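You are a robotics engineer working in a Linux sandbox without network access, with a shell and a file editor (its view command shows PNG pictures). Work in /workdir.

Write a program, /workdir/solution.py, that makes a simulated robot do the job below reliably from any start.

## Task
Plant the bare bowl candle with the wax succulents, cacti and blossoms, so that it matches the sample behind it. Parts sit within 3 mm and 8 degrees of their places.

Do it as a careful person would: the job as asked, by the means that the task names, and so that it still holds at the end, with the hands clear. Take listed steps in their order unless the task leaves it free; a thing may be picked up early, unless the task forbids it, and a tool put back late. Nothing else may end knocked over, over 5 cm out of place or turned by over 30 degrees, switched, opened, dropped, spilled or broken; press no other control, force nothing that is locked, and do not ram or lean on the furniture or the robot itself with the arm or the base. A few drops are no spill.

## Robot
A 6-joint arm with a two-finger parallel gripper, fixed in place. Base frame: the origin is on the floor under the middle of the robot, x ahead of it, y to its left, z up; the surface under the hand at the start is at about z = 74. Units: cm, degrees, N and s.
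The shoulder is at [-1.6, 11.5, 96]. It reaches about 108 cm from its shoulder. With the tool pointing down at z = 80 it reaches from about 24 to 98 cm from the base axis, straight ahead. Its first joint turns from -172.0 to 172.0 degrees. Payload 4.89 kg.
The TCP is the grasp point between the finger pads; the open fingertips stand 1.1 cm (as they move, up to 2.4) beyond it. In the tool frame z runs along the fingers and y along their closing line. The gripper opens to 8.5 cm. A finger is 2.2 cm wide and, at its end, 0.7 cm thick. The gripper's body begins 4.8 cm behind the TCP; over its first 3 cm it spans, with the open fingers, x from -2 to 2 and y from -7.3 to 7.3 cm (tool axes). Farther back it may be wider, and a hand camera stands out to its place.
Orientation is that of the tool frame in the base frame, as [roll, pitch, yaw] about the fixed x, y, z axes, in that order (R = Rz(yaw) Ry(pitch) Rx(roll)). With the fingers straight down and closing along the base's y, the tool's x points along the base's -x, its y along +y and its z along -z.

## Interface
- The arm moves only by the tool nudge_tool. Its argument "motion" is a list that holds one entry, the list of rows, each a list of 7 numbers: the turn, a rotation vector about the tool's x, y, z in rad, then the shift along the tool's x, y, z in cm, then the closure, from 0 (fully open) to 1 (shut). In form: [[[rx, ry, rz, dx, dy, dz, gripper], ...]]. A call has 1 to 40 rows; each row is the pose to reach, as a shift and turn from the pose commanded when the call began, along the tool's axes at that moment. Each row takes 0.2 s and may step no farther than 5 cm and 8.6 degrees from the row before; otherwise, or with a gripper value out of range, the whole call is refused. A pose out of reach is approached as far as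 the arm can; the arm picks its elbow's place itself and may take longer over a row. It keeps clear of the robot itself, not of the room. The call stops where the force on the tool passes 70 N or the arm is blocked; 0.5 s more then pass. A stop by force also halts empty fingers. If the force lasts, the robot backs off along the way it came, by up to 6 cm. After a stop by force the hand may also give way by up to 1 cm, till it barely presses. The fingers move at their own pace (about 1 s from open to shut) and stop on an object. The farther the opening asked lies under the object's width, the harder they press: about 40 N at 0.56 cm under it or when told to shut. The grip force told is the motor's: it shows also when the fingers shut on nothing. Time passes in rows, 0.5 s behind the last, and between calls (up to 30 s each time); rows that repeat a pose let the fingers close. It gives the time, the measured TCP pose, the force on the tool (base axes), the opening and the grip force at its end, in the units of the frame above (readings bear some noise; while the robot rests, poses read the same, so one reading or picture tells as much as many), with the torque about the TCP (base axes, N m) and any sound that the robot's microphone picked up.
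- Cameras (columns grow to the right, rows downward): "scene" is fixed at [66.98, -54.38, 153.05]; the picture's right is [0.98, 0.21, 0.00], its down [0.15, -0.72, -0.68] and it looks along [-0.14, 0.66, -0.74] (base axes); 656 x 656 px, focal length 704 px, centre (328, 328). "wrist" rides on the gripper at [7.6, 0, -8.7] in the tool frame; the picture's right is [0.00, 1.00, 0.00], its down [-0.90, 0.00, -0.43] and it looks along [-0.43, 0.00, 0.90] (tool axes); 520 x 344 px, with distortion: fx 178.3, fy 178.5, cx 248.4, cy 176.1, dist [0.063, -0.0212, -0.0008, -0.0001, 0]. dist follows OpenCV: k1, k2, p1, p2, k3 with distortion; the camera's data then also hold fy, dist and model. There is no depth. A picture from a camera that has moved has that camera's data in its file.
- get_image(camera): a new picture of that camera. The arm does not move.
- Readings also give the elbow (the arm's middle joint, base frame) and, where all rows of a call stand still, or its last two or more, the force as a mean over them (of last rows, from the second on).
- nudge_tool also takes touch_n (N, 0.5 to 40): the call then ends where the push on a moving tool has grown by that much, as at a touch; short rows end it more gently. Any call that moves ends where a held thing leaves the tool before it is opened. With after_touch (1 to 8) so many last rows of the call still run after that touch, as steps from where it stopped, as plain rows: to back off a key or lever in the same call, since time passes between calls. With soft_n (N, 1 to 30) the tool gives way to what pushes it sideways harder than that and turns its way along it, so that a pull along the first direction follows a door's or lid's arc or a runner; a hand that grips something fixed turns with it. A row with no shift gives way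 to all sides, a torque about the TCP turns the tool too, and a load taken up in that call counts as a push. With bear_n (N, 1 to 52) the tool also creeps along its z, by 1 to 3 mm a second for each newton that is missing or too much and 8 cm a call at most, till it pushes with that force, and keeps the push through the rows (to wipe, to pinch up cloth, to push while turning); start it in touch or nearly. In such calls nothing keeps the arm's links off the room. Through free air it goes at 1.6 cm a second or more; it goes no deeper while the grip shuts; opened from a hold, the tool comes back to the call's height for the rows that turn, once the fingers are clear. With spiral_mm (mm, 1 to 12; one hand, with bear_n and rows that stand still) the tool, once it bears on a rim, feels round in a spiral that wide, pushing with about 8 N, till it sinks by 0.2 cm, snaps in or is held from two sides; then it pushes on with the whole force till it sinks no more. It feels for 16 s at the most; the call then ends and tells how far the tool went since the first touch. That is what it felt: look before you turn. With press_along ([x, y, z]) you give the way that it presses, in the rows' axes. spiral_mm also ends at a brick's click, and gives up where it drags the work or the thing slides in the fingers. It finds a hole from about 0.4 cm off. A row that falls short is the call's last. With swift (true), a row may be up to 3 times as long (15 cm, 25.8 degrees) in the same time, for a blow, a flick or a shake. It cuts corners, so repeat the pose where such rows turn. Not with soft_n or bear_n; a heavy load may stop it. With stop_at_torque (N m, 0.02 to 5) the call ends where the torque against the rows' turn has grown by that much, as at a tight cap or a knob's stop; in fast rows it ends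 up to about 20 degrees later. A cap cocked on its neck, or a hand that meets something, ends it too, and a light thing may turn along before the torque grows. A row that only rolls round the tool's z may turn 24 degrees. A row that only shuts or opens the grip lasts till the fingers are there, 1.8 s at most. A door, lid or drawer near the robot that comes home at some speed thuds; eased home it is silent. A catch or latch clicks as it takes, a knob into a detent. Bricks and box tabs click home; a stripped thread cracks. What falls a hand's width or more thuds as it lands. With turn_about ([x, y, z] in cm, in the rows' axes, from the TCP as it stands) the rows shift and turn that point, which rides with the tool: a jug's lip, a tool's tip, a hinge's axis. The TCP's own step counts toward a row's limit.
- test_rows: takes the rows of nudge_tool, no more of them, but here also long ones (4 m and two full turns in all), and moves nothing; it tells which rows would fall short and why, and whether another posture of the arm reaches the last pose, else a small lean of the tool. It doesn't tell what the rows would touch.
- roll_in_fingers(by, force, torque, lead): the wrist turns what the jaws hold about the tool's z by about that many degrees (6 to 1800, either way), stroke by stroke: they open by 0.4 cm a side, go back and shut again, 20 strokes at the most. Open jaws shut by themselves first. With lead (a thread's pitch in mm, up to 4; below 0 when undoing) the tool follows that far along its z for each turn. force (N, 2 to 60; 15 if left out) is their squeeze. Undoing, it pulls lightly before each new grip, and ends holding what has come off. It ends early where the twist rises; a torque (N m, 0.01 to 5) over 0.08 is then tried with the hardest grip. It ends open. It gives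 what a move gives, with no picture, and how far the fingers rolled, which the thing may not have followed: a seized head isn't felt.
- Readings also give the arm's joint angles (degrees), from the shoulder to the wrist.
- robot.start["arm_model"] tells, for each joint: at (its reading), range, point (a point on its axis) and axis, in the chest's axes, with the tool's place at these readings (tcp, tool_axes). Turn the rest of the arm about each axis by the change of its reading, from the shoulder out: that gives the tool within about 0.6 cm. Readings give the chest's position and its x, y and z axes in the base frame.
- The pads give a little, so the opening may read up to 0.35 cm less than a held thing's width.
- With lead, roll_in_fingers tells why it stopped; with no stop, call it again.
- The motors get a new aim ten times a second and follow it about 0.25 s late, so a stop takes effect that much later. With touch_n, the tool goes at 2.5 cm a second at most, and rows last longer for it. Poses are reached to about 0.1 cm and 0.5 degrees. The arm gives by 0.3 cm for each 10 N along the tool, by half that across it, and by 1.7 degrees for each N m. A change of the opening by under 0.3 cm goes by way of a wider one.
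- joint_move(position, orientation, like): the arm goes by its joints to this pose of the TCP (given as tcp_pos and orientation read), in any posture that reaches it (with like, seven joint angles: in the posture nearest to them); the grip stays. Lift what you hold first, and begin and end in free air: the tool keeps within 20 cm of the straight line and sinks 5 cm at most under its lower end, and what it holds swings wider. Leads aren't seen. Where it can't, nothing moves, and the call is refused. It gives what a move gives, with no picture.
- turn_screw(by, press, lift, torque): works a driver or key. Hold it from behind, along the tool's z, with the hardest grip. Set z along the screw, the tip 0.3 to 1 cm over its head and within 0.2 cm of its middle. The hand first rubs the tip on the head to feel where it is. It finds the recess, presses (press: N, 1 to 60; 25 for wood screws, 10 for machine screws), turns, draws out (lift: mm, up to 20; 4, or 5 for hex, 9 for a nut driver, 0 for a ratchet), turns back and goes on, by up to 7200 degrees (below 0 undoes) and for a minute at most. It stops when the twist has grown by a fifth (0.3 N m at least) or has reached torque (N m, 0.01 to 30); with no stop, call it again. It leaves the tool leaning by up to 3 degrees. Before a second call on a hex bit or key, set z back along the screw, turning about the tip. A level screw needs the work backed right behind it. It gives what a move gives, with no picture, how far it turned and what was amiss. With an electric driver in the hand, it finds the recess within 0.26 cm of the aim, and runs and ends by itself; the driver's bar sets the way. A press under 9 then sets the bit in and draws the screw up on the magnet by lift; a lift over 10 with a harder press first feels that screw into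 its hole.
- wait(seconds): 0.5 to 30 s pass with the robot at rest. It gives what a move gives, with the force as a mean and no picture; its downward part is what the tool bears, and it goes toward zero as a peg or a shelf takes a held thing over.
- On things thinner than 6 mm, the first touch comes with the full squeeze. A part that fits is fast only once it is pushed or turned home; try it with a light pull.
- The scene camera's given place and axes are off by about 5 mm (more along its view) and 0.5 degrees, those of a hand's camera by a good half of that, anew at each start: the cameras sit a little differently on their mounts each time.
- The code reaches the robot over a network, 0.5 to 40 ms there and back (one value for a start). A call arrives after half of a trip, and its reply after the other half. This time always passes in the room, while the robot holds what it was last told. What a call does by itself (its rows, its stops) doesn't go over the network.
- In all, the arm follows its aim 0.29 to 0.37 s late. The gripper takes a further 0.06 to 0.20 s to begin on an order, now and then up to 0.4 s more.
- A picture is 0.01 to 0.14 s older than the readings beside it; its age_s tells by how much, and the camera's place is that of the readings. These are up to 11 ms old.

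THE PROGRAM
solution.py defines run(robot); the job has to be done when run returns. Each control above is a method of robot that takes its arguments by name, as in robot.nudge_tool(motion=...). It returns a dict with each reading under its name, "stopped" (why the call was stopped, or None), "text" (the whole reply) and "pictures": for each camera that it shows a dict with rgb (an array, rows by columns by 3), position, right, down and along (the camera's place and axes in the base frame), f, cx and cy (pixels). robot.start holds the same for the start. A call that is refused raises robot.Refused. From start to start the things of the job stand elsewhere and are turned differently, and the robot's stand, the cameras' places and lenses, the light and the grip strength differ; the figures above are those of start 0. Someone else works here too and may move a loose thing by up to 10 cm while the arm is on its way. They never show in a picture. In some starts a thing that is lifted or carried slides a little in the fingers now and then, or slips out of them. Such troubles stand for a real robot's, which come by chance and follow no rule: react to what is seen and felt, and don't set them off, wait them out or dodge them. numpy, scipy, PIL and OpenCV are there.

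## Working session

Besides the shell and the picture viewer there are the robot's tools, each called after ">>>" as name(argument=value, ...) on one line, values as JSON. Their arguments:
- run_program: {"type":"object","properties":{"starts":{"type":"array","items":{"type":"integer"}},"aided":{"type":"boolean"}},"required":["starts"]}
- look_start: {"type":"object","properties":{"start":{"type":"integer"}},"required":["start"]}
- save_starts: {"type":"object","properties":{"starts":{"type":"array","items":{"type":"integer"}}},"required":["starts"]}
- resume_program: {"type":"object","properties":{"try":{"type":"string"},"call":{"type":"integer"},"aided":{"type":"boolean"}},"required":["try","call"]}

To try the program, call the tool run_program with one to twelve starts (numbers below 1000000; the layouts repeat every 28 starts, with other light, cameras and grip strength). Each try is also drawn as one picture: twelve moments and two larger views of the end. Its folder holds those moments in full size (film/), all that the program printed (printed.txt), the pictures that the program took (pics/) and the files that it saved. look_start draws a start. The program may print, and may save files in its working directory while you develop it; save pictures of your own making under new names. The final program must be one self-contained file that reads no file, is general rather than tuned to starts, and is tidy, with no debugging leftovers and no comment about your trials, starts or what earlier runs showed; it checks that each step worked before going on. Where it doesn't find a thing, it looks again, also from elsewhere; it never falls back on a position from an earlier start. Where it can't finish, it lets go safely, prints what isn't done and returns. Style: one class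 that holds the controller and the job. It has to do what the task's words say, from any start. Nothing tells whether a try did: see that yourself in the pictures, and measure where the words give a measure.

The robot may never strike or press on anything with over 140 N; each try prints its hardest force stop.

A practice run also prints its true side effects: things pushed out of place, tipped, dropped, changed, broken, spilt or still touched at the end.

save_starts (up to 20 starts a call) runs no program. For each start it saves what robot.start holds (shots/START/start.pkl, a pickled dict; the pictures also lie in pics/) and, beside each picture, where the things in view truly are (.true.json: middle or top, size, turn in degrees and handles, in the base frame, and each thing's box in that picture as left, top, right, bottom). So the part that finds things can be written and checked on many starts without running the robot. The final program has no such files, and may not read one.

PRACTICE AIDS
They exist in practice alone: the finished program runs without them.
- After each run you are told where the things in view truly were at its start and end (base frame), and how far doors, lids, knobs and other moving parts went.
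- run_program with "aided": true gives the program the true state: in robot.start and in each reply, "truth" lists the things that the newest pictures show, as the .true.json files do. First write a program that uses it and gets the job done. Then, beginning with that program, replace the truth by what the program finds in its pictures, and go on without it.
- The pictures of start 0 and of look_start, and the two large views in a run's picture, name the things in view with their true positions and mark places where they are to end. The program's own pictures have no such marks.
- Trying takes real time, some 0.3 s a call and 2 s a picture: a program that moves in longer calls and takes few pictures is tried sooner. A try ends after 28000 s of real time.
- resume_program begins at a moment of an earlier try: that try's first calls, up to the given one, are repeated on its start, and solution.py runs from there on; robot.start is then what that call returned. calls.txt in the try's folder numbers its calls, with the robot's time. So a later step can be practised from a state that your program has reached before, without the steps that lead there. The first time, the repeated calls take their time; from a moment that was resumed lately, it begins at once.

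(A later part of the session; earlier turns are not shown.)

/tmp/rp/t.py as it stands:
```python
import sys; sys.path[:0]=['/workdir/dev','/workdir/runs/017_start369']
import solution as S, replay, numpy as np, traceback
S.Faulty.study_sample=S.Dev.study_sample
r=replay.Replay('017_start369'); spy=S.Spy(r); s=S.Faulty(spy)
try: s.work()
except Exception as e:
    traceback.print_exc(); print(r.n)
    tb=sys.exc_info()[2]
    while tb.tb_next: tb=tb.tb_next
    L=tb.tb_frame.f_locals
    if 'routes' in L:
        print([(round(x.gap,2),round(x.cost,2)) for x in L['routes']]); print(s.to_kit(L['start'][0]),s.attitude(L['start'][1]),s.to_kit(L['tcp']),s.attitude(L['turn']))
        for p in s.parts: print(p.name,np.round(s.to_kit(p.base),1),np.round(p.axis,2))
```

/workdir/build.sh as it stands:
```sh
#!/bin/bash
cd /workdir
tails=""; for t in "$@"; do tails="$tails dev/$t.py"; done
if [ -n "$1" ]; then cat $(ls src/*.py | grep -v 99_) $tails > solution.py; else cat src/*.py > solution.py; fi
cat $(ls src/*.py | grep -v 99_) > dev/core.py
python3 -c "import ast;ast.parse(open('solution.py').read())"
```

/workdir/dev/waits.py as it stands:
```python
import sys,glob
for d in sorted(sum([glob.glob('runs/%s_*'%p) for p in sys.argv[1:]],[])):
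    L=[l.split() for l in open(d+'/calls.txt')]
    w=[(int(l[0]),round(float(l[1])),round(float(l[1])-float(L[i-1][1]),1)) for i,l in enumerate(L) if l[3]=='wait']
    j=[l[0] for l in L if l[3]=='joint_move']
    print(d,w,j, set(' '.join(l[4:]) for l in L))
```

```bash
cd /workdir; for d in runs/027_*; do echo $d drops $(grep -c 'FAULT drop' $d/log.txt) blossomdrops $(grep -c 'FAULT drop .* blossom' $d/log.txt) stops $(grep -c 'stopped:' $d/log.txt) $(grep 'SPIN .* blossom' $d/log.txt | awk '{printf "%s:%s ", substr($4,1,1), $8}') $(grep -o 'TILTS.*' $d/log.txt); done; grep -h 'stopped:' runs/027_*/log.txt | cut -c15-110 | sed 's/[0-9.]\+/N/g' | sort | uniq -c
./build.sh; cp -r src dev/src_028; cp solution.py dev/solution_028.py; awk 'length>120' solution.py | wc -l; grep -cE 'truth|Spy|Faulty|pickle|open\(' solution.py; tail -5 solution.py
```

```text
runs/027_start588 drops 4 blossomdrops 0 stops 0 p:0 p:0 w:0 w:0 TILTS [0, 0, 0, 0, 0, 0, 0, 0, 0, 0, 0]
runs/027_start590 drops 3 blossomdrops 2 stops 0 p:0 p:-1 p:0 p:0 p:0 p:-1 w:-1 w:-1 TILTS [0, 0, 0, 0, 0, 0, 0, 0, 0, 0, 0]
runs/027_start591 drops 4 blossomdrops 2 stops 0 p:0 p:0 p:0 p:0 w:0 w:1 TILTS [0, 0, 0, 0, 0, 0, 0, 0, 0, 0, 0]
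runs/027_start594 drops 4 blossomdrops 2 stops 0 p:1 p:0 p:0 w:1 w:0 TILTS [0, 0, 0, 0, 0, 0, 0, 0, 0, 0, 0]
runs/027_start602 drops 4 blossomdrops 1 stops 0 p:0 p:0 p:0 w:0 w:0 TILTS [0, 0, 0, 0, 0, 0, 0, 0, 0, 0, 0]
runs/027_start603 drops 4 blossomdrops 0 stops 0 p:0 p:0 w:1 w:1 TILTS [0, 0, 0, 0, 0, 0, 0, 0, 0, 0, 0]
runs/027_start604 drops 3 blossomdrops 0 stops 0 p:0 p:0 w:-1 w:0 TILTS [0, 0, 0, 0, 0, 0, 0, 0, 0, 0, 0]
runs/027_start605 drops 4 blossomdrops 0 stops 0 p:0 p:0 w:0 w:0 TILTS [0, 0, 0, 0, 0, 0, 0, 0, 0, 0, 0]
runs/027_start608 drops 4 blossomdrops 0 stops 0 p:0 p:0 w:0 w:0 TILTS [0, 0, 0, 0, 0, 0, 0, 0, 0, 0, 0]
runs/027_start610 drops 2 blossomdrops 1 stops 0 p:0 p:0 p:0 p:0 p:0 w:0 w:0 w:0 w:0 TILTS [0, 0, 0, 0, 0, 0, 0, 0, 0, 0, 0]
runs/027_start611 drops 4 blossomdrops 1 stops 1 p:0 p:0 p:0 p:0 p:1 w:0 w:1 TILTS [0, 0, 0, 0, 0, 0, 0, 0, 0, 0, 0]
runs/027_start613 drops 4 blossomdrops 1 stops 0 p:0 p:0 p:0 w:0 w:0 TILTS [0, 0, 0, 0, 0, 0, 0, 0, 0, 0, 0]
      1 stopped: stopped in row N: the held thing left the tool; the commanded pose is now the measured 
0
0
        print("Not as in the sample: " + ", ".join(undone) if undone else "All parts are planted as in the sample.")


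def run(robot):
    Planter(robot).run()
```

>>> run_program(starts=[632,633,634,635,636,637,638,639,640,641,642,643], aided=false)

```text
start 632: the program ran to its end; ended at 614 s after 377 calls; force stops 0; side effects: none; picture: runs/028_start632/film.png
truly, at the start (base frame, cm): green wax succulent middle [73.3, -43.0, 77.1], turned -90.0 degrees; purple wax succulent middle [70.8, -9.9, 76.2], turned 140.0 degrees; teal wax succulent middle [73.3, -52.0, 77.0], turned -90.0 degrees; pink wax ball cactus middle [68.7, 7.0, 77.9], turned -26.0 degrees; yellow wax succulent middle [65.3, -9.0, 77.0], turned -90.0 degrees; orange wax ball cactus middle [83.8, -47.7, 77.9], turned 121.0 degrees; red wax succulent middle [81.3, 0.0, 77.1], turned -90.0 degrees; blue wax succulent middle [65.3, -43.0, 77.1], turned -90.0 degrees; green wax column cactus middle [57.3, -23.4, 78.6], turned 60.0 degrees; pink wax blossom middle [81.3, -9.0, 76.7], turned -90.0 degrees; white wax blossom middle [65.3, -52.0, 76.7], turned -90.0 degrees
truly, at the end (base frame, cm): green wax succulent middle [66.7, -28.5, 79.8], turned -90.0 degrees; purple wax succulent middle [70.3, -32.1, 79.7], turned -90.0 degrees; teal wax succulent middle [75.3, -32.1, 79.7], turned -90.0 degrees; pink wax ball cactus middle [78.9, -28.6, 81.0], turned -61.0 degrees; yellow wax succulent middle [79.0, -23.5, 79.7], turned -89.0 degrees; orange wax ball cactus middle [75.4, -19.9, 81.0], turned -168.0 degrees; red wax succulent middle [70.3, -19.9, 79.8], turned -88.0 degrees; blue wax succulent middle [66.8, -23.5, 79.8], turned -91.0 degrees; green wax column cactus middle [72.9, -26.0, 82.6], turned 65.0 degrees; pink wax blossom middle [72.8, -26.0, 85.9],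 turned -90.0 degrees; white wax blossom middle [78.9, -28.6, 82.7], turned -90.0 degrees; bare bowl candle middle [72.8, -26.0, 77.3], turned -90.0 degrees; bowl candle board middle [72.3, -26.0, 75.4], turned -90.0 degrees
All parts are planted as in the sample.

start 633: the program ran to its end; ended at 683 s after 397 calls; force stops 0; side effects: none; picture: runs/028_start633/film.png
truly, at the start (base frame, cm): green wax succulent middle [73.3, -23.0, 77.1], turned -90.0 degrees; purple wax succulent middle [73.3, 11.0, 77.0], turned -90.0 degrees; teal wax succulent middle [73.3, -32.0, 77.0], turned -90.0 degrees; pink wax ball cactus middle [90.5, 19.1, 77.0], turned 132.0 degrees; yellow wax succulent middle [65.3, 11.0, 77.0], turned -90.0 degrees; orange wax ball cactus middle [84.3, -24.4, 77.9], turned 141.0 degrees; red wax succulent middle [81.1, 14.4, 76.7], turned 148.0 degrees; blue wax succulent middle [65.3, -23.0, 77.1], turned -90.0 degrees; green wax column cactus middle [58.8, 17.7, 78.6], turned -118.0 degrees; pink wax blossom middle [81.3, 10.9, 76.7], turned -89.0 degrees; white wax blossom middle [65.3, -32.0, 76.7], turned -90.0 degrees
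truly, at the end (base frame, cm): green wax succulent middle [66.7, -8.3, 79.8], turned -89.0 degrees; purple wax succulent middle [70.3, -11.9, 79.7], turned -90.0 degrees; teal wax succulent middle [75.4, -11.9, 79.7], turned -90.0 degrees; pink wax ball cactus middle [78.9, -8.2, 81.0], turned 167.0 degrees; yellow wax succulent middle [78.9, -3.3, 79.7], turned -88.0 degrees; orange wax ball cactus middle [75.3, 0.3, 81.0], turned 167.0 degrees; red wax succulent middle [70.2, 0.3, 79.8], turned -88.0 degrees; blue wax succulent middle [66.7, -3.3, 79.8], turned -89.0 degrees; green wax column cactus middle [72.8, -5.8, 82.6], turned -142.0 degrees; pink wax blossom middle [72.9, -5.8, 85.9], turned -90.0 degrees; white wax blossom middle [78.8, -8.3, 82.7], turned -94.0 degrees; bare bowl candle middle [72.8, -5.8, 77.3], turned -90.0 degrees; bowl candle board middle [72.3, -6.0, 75.4], turned -90.0 degrees
All parts are planted as in the sample.

start 634: the program ran to its end; ended at 709 s after 438 calls; force stops 0; side effects: none; picture: runs/028_start634/film.png
truly, at the start (base frame, cm): green wax succulent middle [68.3, -3.0, 77.1], turned -90.0 degrees; purple wax succulent middle [68.3, 31.0, 77.0], turned -90.0 degrees; teal wax succulent middle [68.3, -12.0, 77.0], turned -90.0 degrees; pink wax ball cactus middle [48.8, 29.4, 75.7], turned -59.0 degrees; yellow wax succulent middle [60.3, 31.0, 77.0], turned -90.0 degrees; orange wax ball cactus middle [75.2, -13.6, 77.9], turned 68.0 degrees; red wax succulent middle [76.3, 40.0, 77.1], turned -90.0 degrees; blue wax succulent middle [60.3, -3.0, 77.1], turned -90.0 degrees; green wax column cactus middle [80.8, 33.9, 78.6], turned 106.0 degrees; pink wax blossom middle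 [76.3, 31.0, 76.7], turned -90.0 degrees; white wax blossom middle [60.3, -12.0, 76.7], turned -90.0 degrees; bare bowl candle middle [67.8, 14.0, 77.3], turned -90.0 degrees; bowl candle board middle [67.3, 14.0, 75.4], turned -90.0 degrees
truly, at the end (base frame, cm): green wax succulent middle [61.7, 11.5, 79.8], turned -90.0 degrees; purple wax succulent middle [65.3, 8.0, 79.7], turned -90.0 degrees; teal wax succulent middle [70.3, 7.9, 79.7], turned -90.0 degrees; pink wax ball cactus middle [74.0, 11.4, 81.0], turned 167.0 degrees; yellow wax succulent middle [74.0, 16.5, 79.7], turned -92.0 degrees; orange wax ball cactus middle [70.4, 20.1, 81.0], turned 120.0 degrees; red wax succulent middle [65.4, 20.1, 79.8], turned -89.0 degrees; blue wax succulent middle [61.8, 16.6, 79.8], turned -90.0 degrees; green wax column cactus middle [67.9, 14.0, 82.6], turned 90.0 degrees; pink wax blossom middle [67.9, 14.0, 85.9], turned -90.0 degrees; white wax blossom middle [73.9, 11.4, 82.7], turned -87.0 degrees; bare bowl candle middle [67.9, 14.0, 77.3], turned -90.0 degrees; bowl candle board middle [67.3, 14.0, 75.4], turned -90.0 degrees
All parts are planted as in the sample.

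start 635: the program ran to its end; ended at 615 s after 374 calls; force stops 0; side effects: none; picture: runs/028_start635/film.png
truly, at the start (base frame, cm): green wax succulent middle [68.3, -23.0, 77.1], turned -90.0 degrees; purple wax succulent middle [68.3, 11.0, 77.0], turned -90.0 degrees; teal wax succulent middle [68.3, -32.0, 77.0], turned -90.0 degrees; pink wax ball cactus middle [54.6, 26.2, 77.9], turned -37.0 degrees; yellow wax succulent middle [57.5, 11.8, 76.2], turned 106.0 degrees; orange wax ball cactus middle [51.4, -23.5, 77.0], turned 83.0 degrees; red wax succulent middle [76.3, 20.0, 77.1], turned -90.0 degrees; blue wax succulent middle [60.3, -23.0, 77.1], turned -90.0 degrees; green wax column cactus middle [84.7, 10.2, 78.6], turned 66.0 degrees; pink wax blossom middle [76.3, 11.0, 76.7], turned -90.0 degrees; white wax blossom middle [60.3, -32.0, 76.7], turned -90.0 degrees
truly, at the end (base frame, cm): green wax succulent middle [61.8, -8.5, 79.8], turned -90.0 degrees; purple wax succulent middle [65.3, -12.1, 79.7], turned -94.0 degrees; teal wax succulent middle [70.4, -12.1, 79.7], turned -90.0 degrees; pink wax ball cactus middle [74.0, -8.5, 81.0], turned -12.0 degrees; yellow wax succulent middle [73.9, -3.5, 79.7], turned -89.0 degrees; orange wax ball cactus middle [70.4, 0.1, 81.0], turned 90.0 degrees; red wax succulent middle [65.3, 0.2, 79.8], turned -90.0 degrees; blue wax succulent middle [61.8, -3.5, 79.8], turned -91.0 degrees; green wax column cactus middle [67.9, -6.0, 82.6], turned 38.0 degrees; pink wax blossom middle [67.8, -6.0, 85.9], turned -90.0 degrees; white wax blossom middle [73.9, -8.5, 82.7], turned -90.0 degrees; bare bowl candle middle [67.8, -6.0, 77.3], turned -90.0 degrees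; bowl candle board middle [67.3, -6.0, 75.4], turned -90.0 degrees
All parts are planted as in the sample.

start 636: the program ran to its end; ended at 794 s after 459 calls; force stops 0; side effects: none; picture: runs/028_start636/film.png
truly, at the start (base frame, cm): green wax succulent middle [71.3, 2.8, 76.8], turned -99.0 degrees; purple wax succulent middle [68.3, 31.0, 77.0], turned -90.0 degrees; teal wax succulent middle [68.3, -12.0, 77.0], turned -90.0 degrees; pink wax ball cactus middle [84.5, 41.3, 77.0], turned 63.0 degrees; yellow wax succulent middle [60.3, 31.0, 77.0], turned -90.0 degrees; orange wax ball cactus middle [61.0, -21.3, 77.0], turned 159.0 degrees; red wax succulent middle [74.9, 33.7, 76.9], turned 7.0 degrees; blue wax succulent middle [60.3, -3.0, 77.1], turned -90.0 degrees; green wax column cactus middle [52.6, 37.3, 78.6], turned -14.0 degrees; pink wax blossom middle [76.3, 30.9, 76.7], turned -91.0 degrees; white wax blossom middle [60.3, -12.0, 76.7], turned -90.0 degrees; bare bowl candle middle [67.8, 14.0, 77.3], turned -90.0 degrees; bowl candle board middle [67.3, 14.0, 75.4], turned -90.0 degrees
truly, at the end (base frame, cm): green wax succulent middle [61.7, 11.5, 79.8], turned -90.0 degrees; purple wax succulent middle [65.4, 7.9, 79.7], turned -90.0 degrees; teal wax succulent middle [70.3, 7.9, 79.7], turned -90.0 degrees; pink wax ball cactus middle [73.9, 11.4, 81.0], turned 13.0 degrees; yellow wax succulent middle [74.0, 16.5, 79.7], turned -89.0 degrees; orange wax ball cactus middle [70.4, 20.1, 81.0], turned -165.0 degrees; red wax succulent middle [65.4, 20.1, 79.8], turned -93.0 degrees; blue wax succulent middle [61.8, 16.5, 79.8], turned -90.0 degrees; green wax column cactus middle [67.9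, 14.0, 82.6], turned -39.0 degrees; pink wax blossom middle [67.8, 14.0, 85.9], turned -90.0 degrees; white wax blossom middle [74.0, 11.3, 82.7], turned -90.0 degrees; bare bowl candle middle [67.8, 14.0, 77.3], turned -90.0 degrees; bowl candle board middle [67.3, 14.0, 75.4], turned -90.0 degrees
All parts are planted as in the sample.

start 637: the program ran to its end; ended at 834 s after 480 calls; force stops 0; side effects: none; picture: runs/028_start637/film.png
truly, at the start (base frame, cm): green wax succulent middle [72.6, -23.4, 76.7], turned -6.0 degrees; purple wax succulent middle [68.3, 16.0, 77.0], turned -90.0 degrees; teal wax succulent middle [68.3, -27.0, 77.0], turned -90.0 degrees; pink wax ball cactus middle [65.5, 33.4, 77.0], turned 21.0 degrees; yellow wax succulent middle [60.3, 16.0, 77.0], turned -90.0 degrees; orange wax ball cactus middle [62.3, -34.1, 77.9], turned 97.0 degrees; red wax succulent middle [85.4, 29.9, 75.9], turned -32.0 degrees; blue wax succulent middle [60.3, -18.0, 77.1], turned -90.0 degrees; green wax column cactus middle [85.2, 21.2, 78.6], turned 2.0 degrees; pink wax blossom middle [76.3, 16.0, 76.7], turned -90.0 degrees; white wax blossom middle [60.3, -27.0, 76.7], turned -90.0 degrees
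truly, at the end (base frame, cm): green wax succulent middle [61.8, -3.5, 79.8], turned -90.0 degrees; purple wax succulent middle [65.3, -7.1, 79.7], turned -90.0 degrees; teal wax succulent middle [70.4, -7.1, 79.7], turned -90.0 degrees; pink wax ball cactus middle [73.9, -3.5, 81.0], turned 38.0 degrees; yellow wax succulent middle [74.0, 1.6, 79.7], turned -89.0 degrees; orange wax ball cactus middle [70.3, 5.1, 81.0], turned 64.0 degrees; red wax succulent middle [65.3, 5.1, 79.8], turned -88.0 degrees; blue wax succulent middle [61.7, 1.6, 79.8], turned -89.0 degrees; green wax column cactus middle [67.9, -1.0, 82.6], turned -13.0 degrees; pink wax blossom middle [67.8, -1.0, 85.9], turned -90.0 degrees; white wax blossom middle [73.8, -3.5, 82.7], turned -90.0 degrees; bare bowl candle middle [67.8, -1.0, 77.3], turned -90.0 degrees; bowl candle board middle [67.3, -1.0, 75.4], turned -90.0 degrees
All parts are planted as in the sample.

start 638: the program ran to its end; ended at 551 s after 356 calls; force stops 0; side effects: none; picture: runs/028_start638/film.png
truly, at the start (base frame, cm): green wax succulent middle [73.3, -23.0, 77.1], turned -90.0 degrees; purple wax succulent middle [73.3, 11.0, 77.0], turned -90.0 degrees; teal wax succulent middle [73.3, -32.0, 77.0], turned -90.0 degrees; pink wax ball cactus middle [68.7, 29.1, 77.0], turned -110.0 degrees; yellow wax succulent middle [66.7, 10.0, 77.0], turned -173.0 degrees; orange wax ball cactus middle [90.1, -24.6, 77.0], turned -50.0 degrees; red wax succulent middle [81.3, 20.0, 77.1], turned -90.0 degrees; blue wax succulent middle [65.3, -23.0, 77.1], turned -90.0 degrees; green wax column cactus middle [86.4, 20.4, 78.6], turned 177.0 degrees; pink wax blossom middle [81.3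, 11.0, 76.7], turned -90.0 degrees; white wax blossom middle [65.3, -32.0, 76.7], turned -90.0 degrees
truly, at the end (base frame, cm): green wax succulent middle [66.7, -8.5, 79.8], turned -90.0 degrees; purple wax succulent middle [70.3, -12.1, 79.7], turned -90.0 degrees; teal wax succulent middle [75.4, -12.1, 79.7], turned -90.0 degrees; pink wax ball cactus middle [78.9, -8.5, 81.0], turned -90.0 degrees; yellow wax succulent middle [78.9, -3.5, 79.7], turned -90.0 degrees; orange wax ball cactus middle [75.3, 0.0, 81.0], turned -38.0 degrees; red wax succulent middle [70.3, 0.1, 79.8], turned -89.0 degrees; blue wax succulent middle [66.7, -3.5, 79.8], turned -90.0 degrees; green wax column cactus middle [72.8, -6.0, 82.6], turned 167.0 degrees; pink wax blossom middle [72.8, -6.0, 85.9], turned -89.0 degrees; white wax blossom middle [78.9, -8.6, 82.7], turned -90.0 degrees; bare bowl candle middle [72.8, -6.0, 77.3], turned -90.0 degrees; bowl candle board middle [72.3, -6.0, 75.4], turned -90.0 degrees
All parts are planted as in the sample.

start 639: the program ran to its end; ended at 732 s after 436 calls; force stops 0; side effects: none; picture: runs/028_start639/film.png
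truly, at the start (base frame, cm): green wax succulent middle [49.7, -54.0, 77.1], turned -135.0 degrees; purple wax succulent middle [75.8, -28.0, 76.2], turned 150.0 degrees; teal wax succulent middle [43.3, -60.3, 77.0], turned -135.0 degrees; pink wax ball cactus middle [92.6, -26.9, 77.9], turned 112.0 degrees; yellow wax succulent middle [71.4, -23.5, 76.2], turned -18.0 degrees; orange wax ball cactus middle [61.8, -63.8, 77.0], turned -156.0 degrees; red wax succulent middle [85.8, -29.2, 77.1], turned -135.0 degrees; blue wax succulent middle [44.1, -48.3, 77.1], turned -135.0 degrees; green wax column cactus middle [69.4, -17.4, 76.4], turned -142.0 degrees; pink wax blossom middle [79.4, -35.6, 76.7], turned -135.0 degrees; white wax blossom middle [37.7, -54.7, 76.7], turned -135.0 degrees; bare bowl candle middle [61.4, -41.6, 77.3], turned -135.0 degrees; bowl candle board middle [61.0, -41.2, 75.4], turned -135.0 degrees; sample bowl candle middle [81.7, -58.9, 81.7], turned -135.0 degrees
truly, at the end (base frame, cm): green wax succulent middle [55.3, -39.1, 79.8], turned -136.0 degrees; purple wax succulent middle [55.3, -44.2, 79.7], turned -135.0 degrees; teal wax succulent middle [58.9, -47.7, 79.7], turned -135.0 degrees; pink wax ball cactus middle [64.0, -47.7, 81.0], turned 148.0 degrees; yellow wax succulent middle [67.5, -44.2, 79.7], turned -134.0 degrees; orange wax ball cactus middle [67.5, -39.1, 81.0], turned -135.0 degrees; red wax succulent middle [63.9, -35.5, 79.8], turned -135.0 degrees; blue wax succulent middle [58.9, -35.5, 79.8], turned -134.0 degrees; green wax column cactus middle [61.4, -41.6, 82.6], turned 147.0 degrees; pink wax blossom middle [61.4, -41.6, 85.9], turned -134.0 degrees; white wax blossom middle [63.9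, -47.6, 82.7], turned -134.0 degrees; bare bowl candle middle [61.4, -41.6, 77.3], turned -135.0 degrees; bowl candle board middle [61.0, -41.2, 75.4], turned -135.0 degrees
All parts are planted as in the sample.

start 640: the program ran to its end; ended at 673 s after 411 calls; force stops 0; side effects: none; picture: runs/028_start640/film.png
truly, at the start (base frame, cm): green wax succulent middle [64.1, -15.8, 76.2], turned 81.0 degrees; purple wax succulent middle [63.3, 21.0, 77.0], turned -90.0 degrees; teal wax succulent middle [63.3, -22.0, 77.0], turned -90.0 degrees; pink wax ball cactus middle [53.1, 35.6, 77.9], turned 28.0 degrees; yellow wax succulent middle [55.3, 21.0, 77.0], turned -90.0 degrees; orange wax ball cactus middle [47.2, -17.8, 77.0], turned 74.0 degrees; red wax succulent middle [78.3, 34.7, 75.8], turned -10.0 degrees; blue wax succulent middle [55.3, -13.0, 77.1], turned -90.0 degrees; green wax column cactus middle [76.6, 24.6, 78.6], turned 60.0 degrees; pink wax blossom middle [71.3, 21.0, 76.7], turned -90.0 degrees; white wax blossom middle [55.3, -22.0, 76.7], turned -90.0 degrees
truly, at the end (base frame, cm): green wax succulent middle [56.7, 1.4, 79.8], turned -90.0 degrees; purple wax succulent middle [60.3, -2.1, 79.7], turned -90.0 degrees; teal wax succulent middle [65.3, -2.1, 79.7], turned -90.0 degrees; pink wax ball cactus middle [68.9, 1.4, 81.0], turned -13.0 degrees; yellow wax succulent middle [68.9, 6.6, 79.7], turned -90.0 degrees; orange wax ball cactus middle [65.3, 10.1, 81.0], turned 64.0 degrees; red wax succulent middle [60.3, 10.1, 79.8], turned -90.0 degrees; blue wax succulent middle [56.7, 6.5, 79.8], turned -90.0 degrees; green wax column cactus middle [62.8, 4.0, 82.6], turned 38.0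 degrees; pink wax blossom middle [62.9, 4.0, 85.9], turned -89.0 degrees; white wax blossom middle [68.9, 1.3, 82.7], turned -90.0 degrees; bare bowl candle middle [62.8, 4.0, 77.3], turned -90.0 degrees; bowl candle board middle [62.3, 4.0, 75.4], turned -90.0 degrees
All parts are planted as in the sample.

start 641: the program ran to its end; ended at 623 s after 378 calls; force stops 0; side effects: none; picture: runs/028_start641/film.png
truly, at the start (base frame, cm): green wax succulent middle [73.3, -18.0, 77.1], turned -90.0 degrees; purple wax succulent middle [73.3, 16.0, 77.0], turned -90.0 degrees; teal wax succulent middle [73.3, -27.0, 77.0], turned -90.0 degrees; pink wax ball cactus middle [64.1, 28.5, 77.9], turned 17.0 degrees; yellow wax succulent middle [65.3, 16.0, 77.0], turned -90.0 degrees; orange wax ball cactus middle [56.9, -18.5, 77.0], turned 16.0 degrees; red wax succulent middle [79.4, 22.5, 76.7], turned -109.0 degrees; blue wax succulent middle [63.0, -16.6, 76.2], turned -116.0 degrees; green wax column cactus middle [57.8, 9.2, 78.6], turned -112.0 degrees; pink wax blossom middle [81.3, 16.0, 76.7], turned -90.0 degrees; white wax blossom middle [65.3, -27.0, 76.7], turned -90.0 degrees
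truly, at the end (base frame, cm): green wax succulent middle [66.7, -3.5, 79.8], turned -90.0 degrees; purple wax succulent middle [70.3, -7.1, 79.7], turned -90.0 degrees; teal wax succulent middle [75.3, -7.1, 79.7], turned -90.0 degrees; pink wax ball cactus middle [79.0, -3.6, 81.0], turned 39.0 degrees; yellow wax succulent middle [79.0, 1.5, 79.7], turned -89.0 degrees; orange wax ball cactus middle [75.3, 5.1, 81.0], turned 63.0 degrees; red wax succulent middle [70.4, 5.1, 79.8], turned -89.0 degrees; blue wax succulent middle [66.8, 1.5, 79.8], turned -90.0 degrees; green wax column cactus middle [72.9, -1.0, 82.6], turned -116.0 degrees; pink wax blossom middle [72.8, -1.0, 85.9], turned -90.0 degrees; white wax blossom middle [79.0, -3.7, 82.7], turned -90.0 degrees; bare bowl candle middle [72.8, -1.0, 77.3], turned -90.0 degrees; bowl candle board middle [72.3, -1.0, 75.4], turned -90.0 degrees
All parts are planted as in the sample.

start 642: the program ran to its end; ended at 810 s after 474 calls; force stops 0; side effects: none; picture: runs/028_start642/film.png
truly, at the start (base frame, cm): green wax succulent middle [63.3, -8.0, 77.1], turned -90.0 degrees; purple wax succulent middle [65.7, 27.9, 76.2], turned 123.0 degrees; teal wax succulent middle [63.3, -17.0, 77.0], turned -90.0 degrees; pink wax ball cactus middle [83.7, 29.5, 75.9], turned -128.0 degrees; yellow wax succulent middle [55.3, 26.0, 77.0], turned -90.0 degrees; orange wax ball cactus middle [60.0, -24.1, 77.9], turned 11.0 degrees; red wax succulent middle [78.2, 34.5, 75.8], turned -153.0 degrees; blue wax succulent middle [55.3, -8.0, 77.1], turned -90.0 degrees; green wax column cactus middle [62.9, 37.8, 76.4], turned 98.0 degrees; pink wax blossom middle [71.3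, 26.0, 76.7], turned -90.0 degrees; white wax blossom middle [55.3, -17.0, 76.7], turned -90.0 degrees; bare bowl candle middle [62.8, 9.0, 77.3], turned -90.0 degrees; bowl candle board middle [62.3, 9.0, 75.4], turned -90.0 degrees; sample bowl candle middle [89.0, 7.2, 81.7], turned -89.0 degrees
truly, at the end (base frame, cm): green wax succulent middle [56.7, 6.4, 79.8], turned -90.0 degrees; purple wax succulent middle [60.3, 2.9, 79.7], turned -90.0 degrees; teal wax succulent middle [65.4, 2.9, 79.7], turned -89.0 degrees; pink wax ball cactus middle [68.9, 6.5, 81.0], turned -90.0 degrees; yellow wax succulent middle [68.9, 11.5, 79.7], turned -90.0 degrees; orange wax ball cactus middle [65.3, 15.1, 81.0], turned 39.0 degrees; red wax succulent middle [60.3, 15.1, 79.8], turned -90.0 degrees; blue wax succulent middle [56.7, 11.6, 79.8], turned -90.0 degrees; green wax column cactus middle [62.9, 9.0, 82.6], turned 116.0 degrees; pink wax blossom middle [62.9, 9.0, 85.9], turned -91.0 degrees; white wax blossom middle [68.9, 6.4, 82.7], turned -90.0 degrees; bare bowl candle middle [62.8, 9.0, 77.3], turned -90.0 degrees; bowl candle board middle [62.3, 9.0, 75.4], turned -90.0 degrees
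All parts are planted as in the sample.

start 643: the program ran to its end; ended at 667 s after 393 calls; force stops 0; side effects: none; picture: runs/028_start643/film.png
truly, at the start (base frame, cm): green wax succulent middle [63.3, -13.0, 77.1], turned -90.0 degrees; purple wax succulent middle [65.5, 19.2, 76.2], turned 41.0 degrees; teal wax succulent middle [63.3, -22.0, 77.0], turned -90.0 degrees; pink wax ball cactus middle [66.5, 36.6, 77.9], turned 53.0 degrees; yellow wax succulent middle [55.3, 21.0, 77.0], turned -90.0 degrees; orange wax ball cactus middle [74.9, -12.7, 77.9], turned -3.0 degrees; red wax succulent middle [71.3, 30.0, 77.1], turned -90.0 degrees; blue wax succulent middle [55.3, -13.0, 77.1], turned -90.0 degrees; green wax column cactus middle [80.7, 26.3, 78.6], turned -142.0 degrees; pink wax blossom middle [71.3, 21.0, 76.7], turned -90.0 degrees; white wax blossom middle [55.3, -22.0, 76.7], turned -90.0 degrees
truly, at the end (base frame, cm): green wax succulent middle [56.7, 1.5, 79.8], turned -91.0 degrees; purple wax succulent middle [60.3, -2.2, 79.7], turned -90.0 degrees; teal wax succulent middle [65.3, -2.2, 79.7], turned -90.0 degrees; pink wax ball cactus middle [68.9, 1.4, 81.0], turned 89.0 degrees; yellow wax succulent middle [69.0, 6.5, 79.7], turned -90.0 degrees; orange wax ball cactus middle [65.4, 10.0, 81.0], turned -13.0 degrees; red wax succulent middle [60.3, 10.1, 79.8], turned -89.0 degrees; blue wax succulent middle [56.8, 6.5, 79.8], turned -91.0 degrees; green wax column cactus middle [62.8, 3.9, 82.6], turned -167.0 degrees; pink wax blossom middle [62.9, 3.9, 85.9], turned -90.0 degrees; white wax blossom middle [68.9, 1.3, 82.7], turned -90.0 degrees; bare bowl candle middle [62.8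, 4.0, 77.3], turned -90.0 degrees; bowl candle board middle [62.3, 4.0, 75.4], turned -90.0 degrees
All parts are planted as in the sample.
```

```bash
cd /workdir; python3 dev/waits.py 028 | cut -c1-110; cmp solution.py dev/solution_028.py && echo same
```

```text
runs/028_start632 [] ['17', '31'] {''}
runs/028_start633 [] ['17', '31'] {''}
runs/028_start634 [(195, 318, 5.6)] ['17'] {''}
runs/028_start635 [] ['23'] {''}
runs/028_start636 [] ['17', '25'] {''}
runs/028_start637 [] ['27'] {''}
runs/028_start638 [] ['17', '31'] {''}
runs/028_start639 [] ['17', '31'] {''}
runs/028_start640 [] [] {''}
runs/028_start641 [] ['17', '31'] {''}
runs/028_start642 [] [] {''}
runs/028_start643 [] [] {''}
same
```

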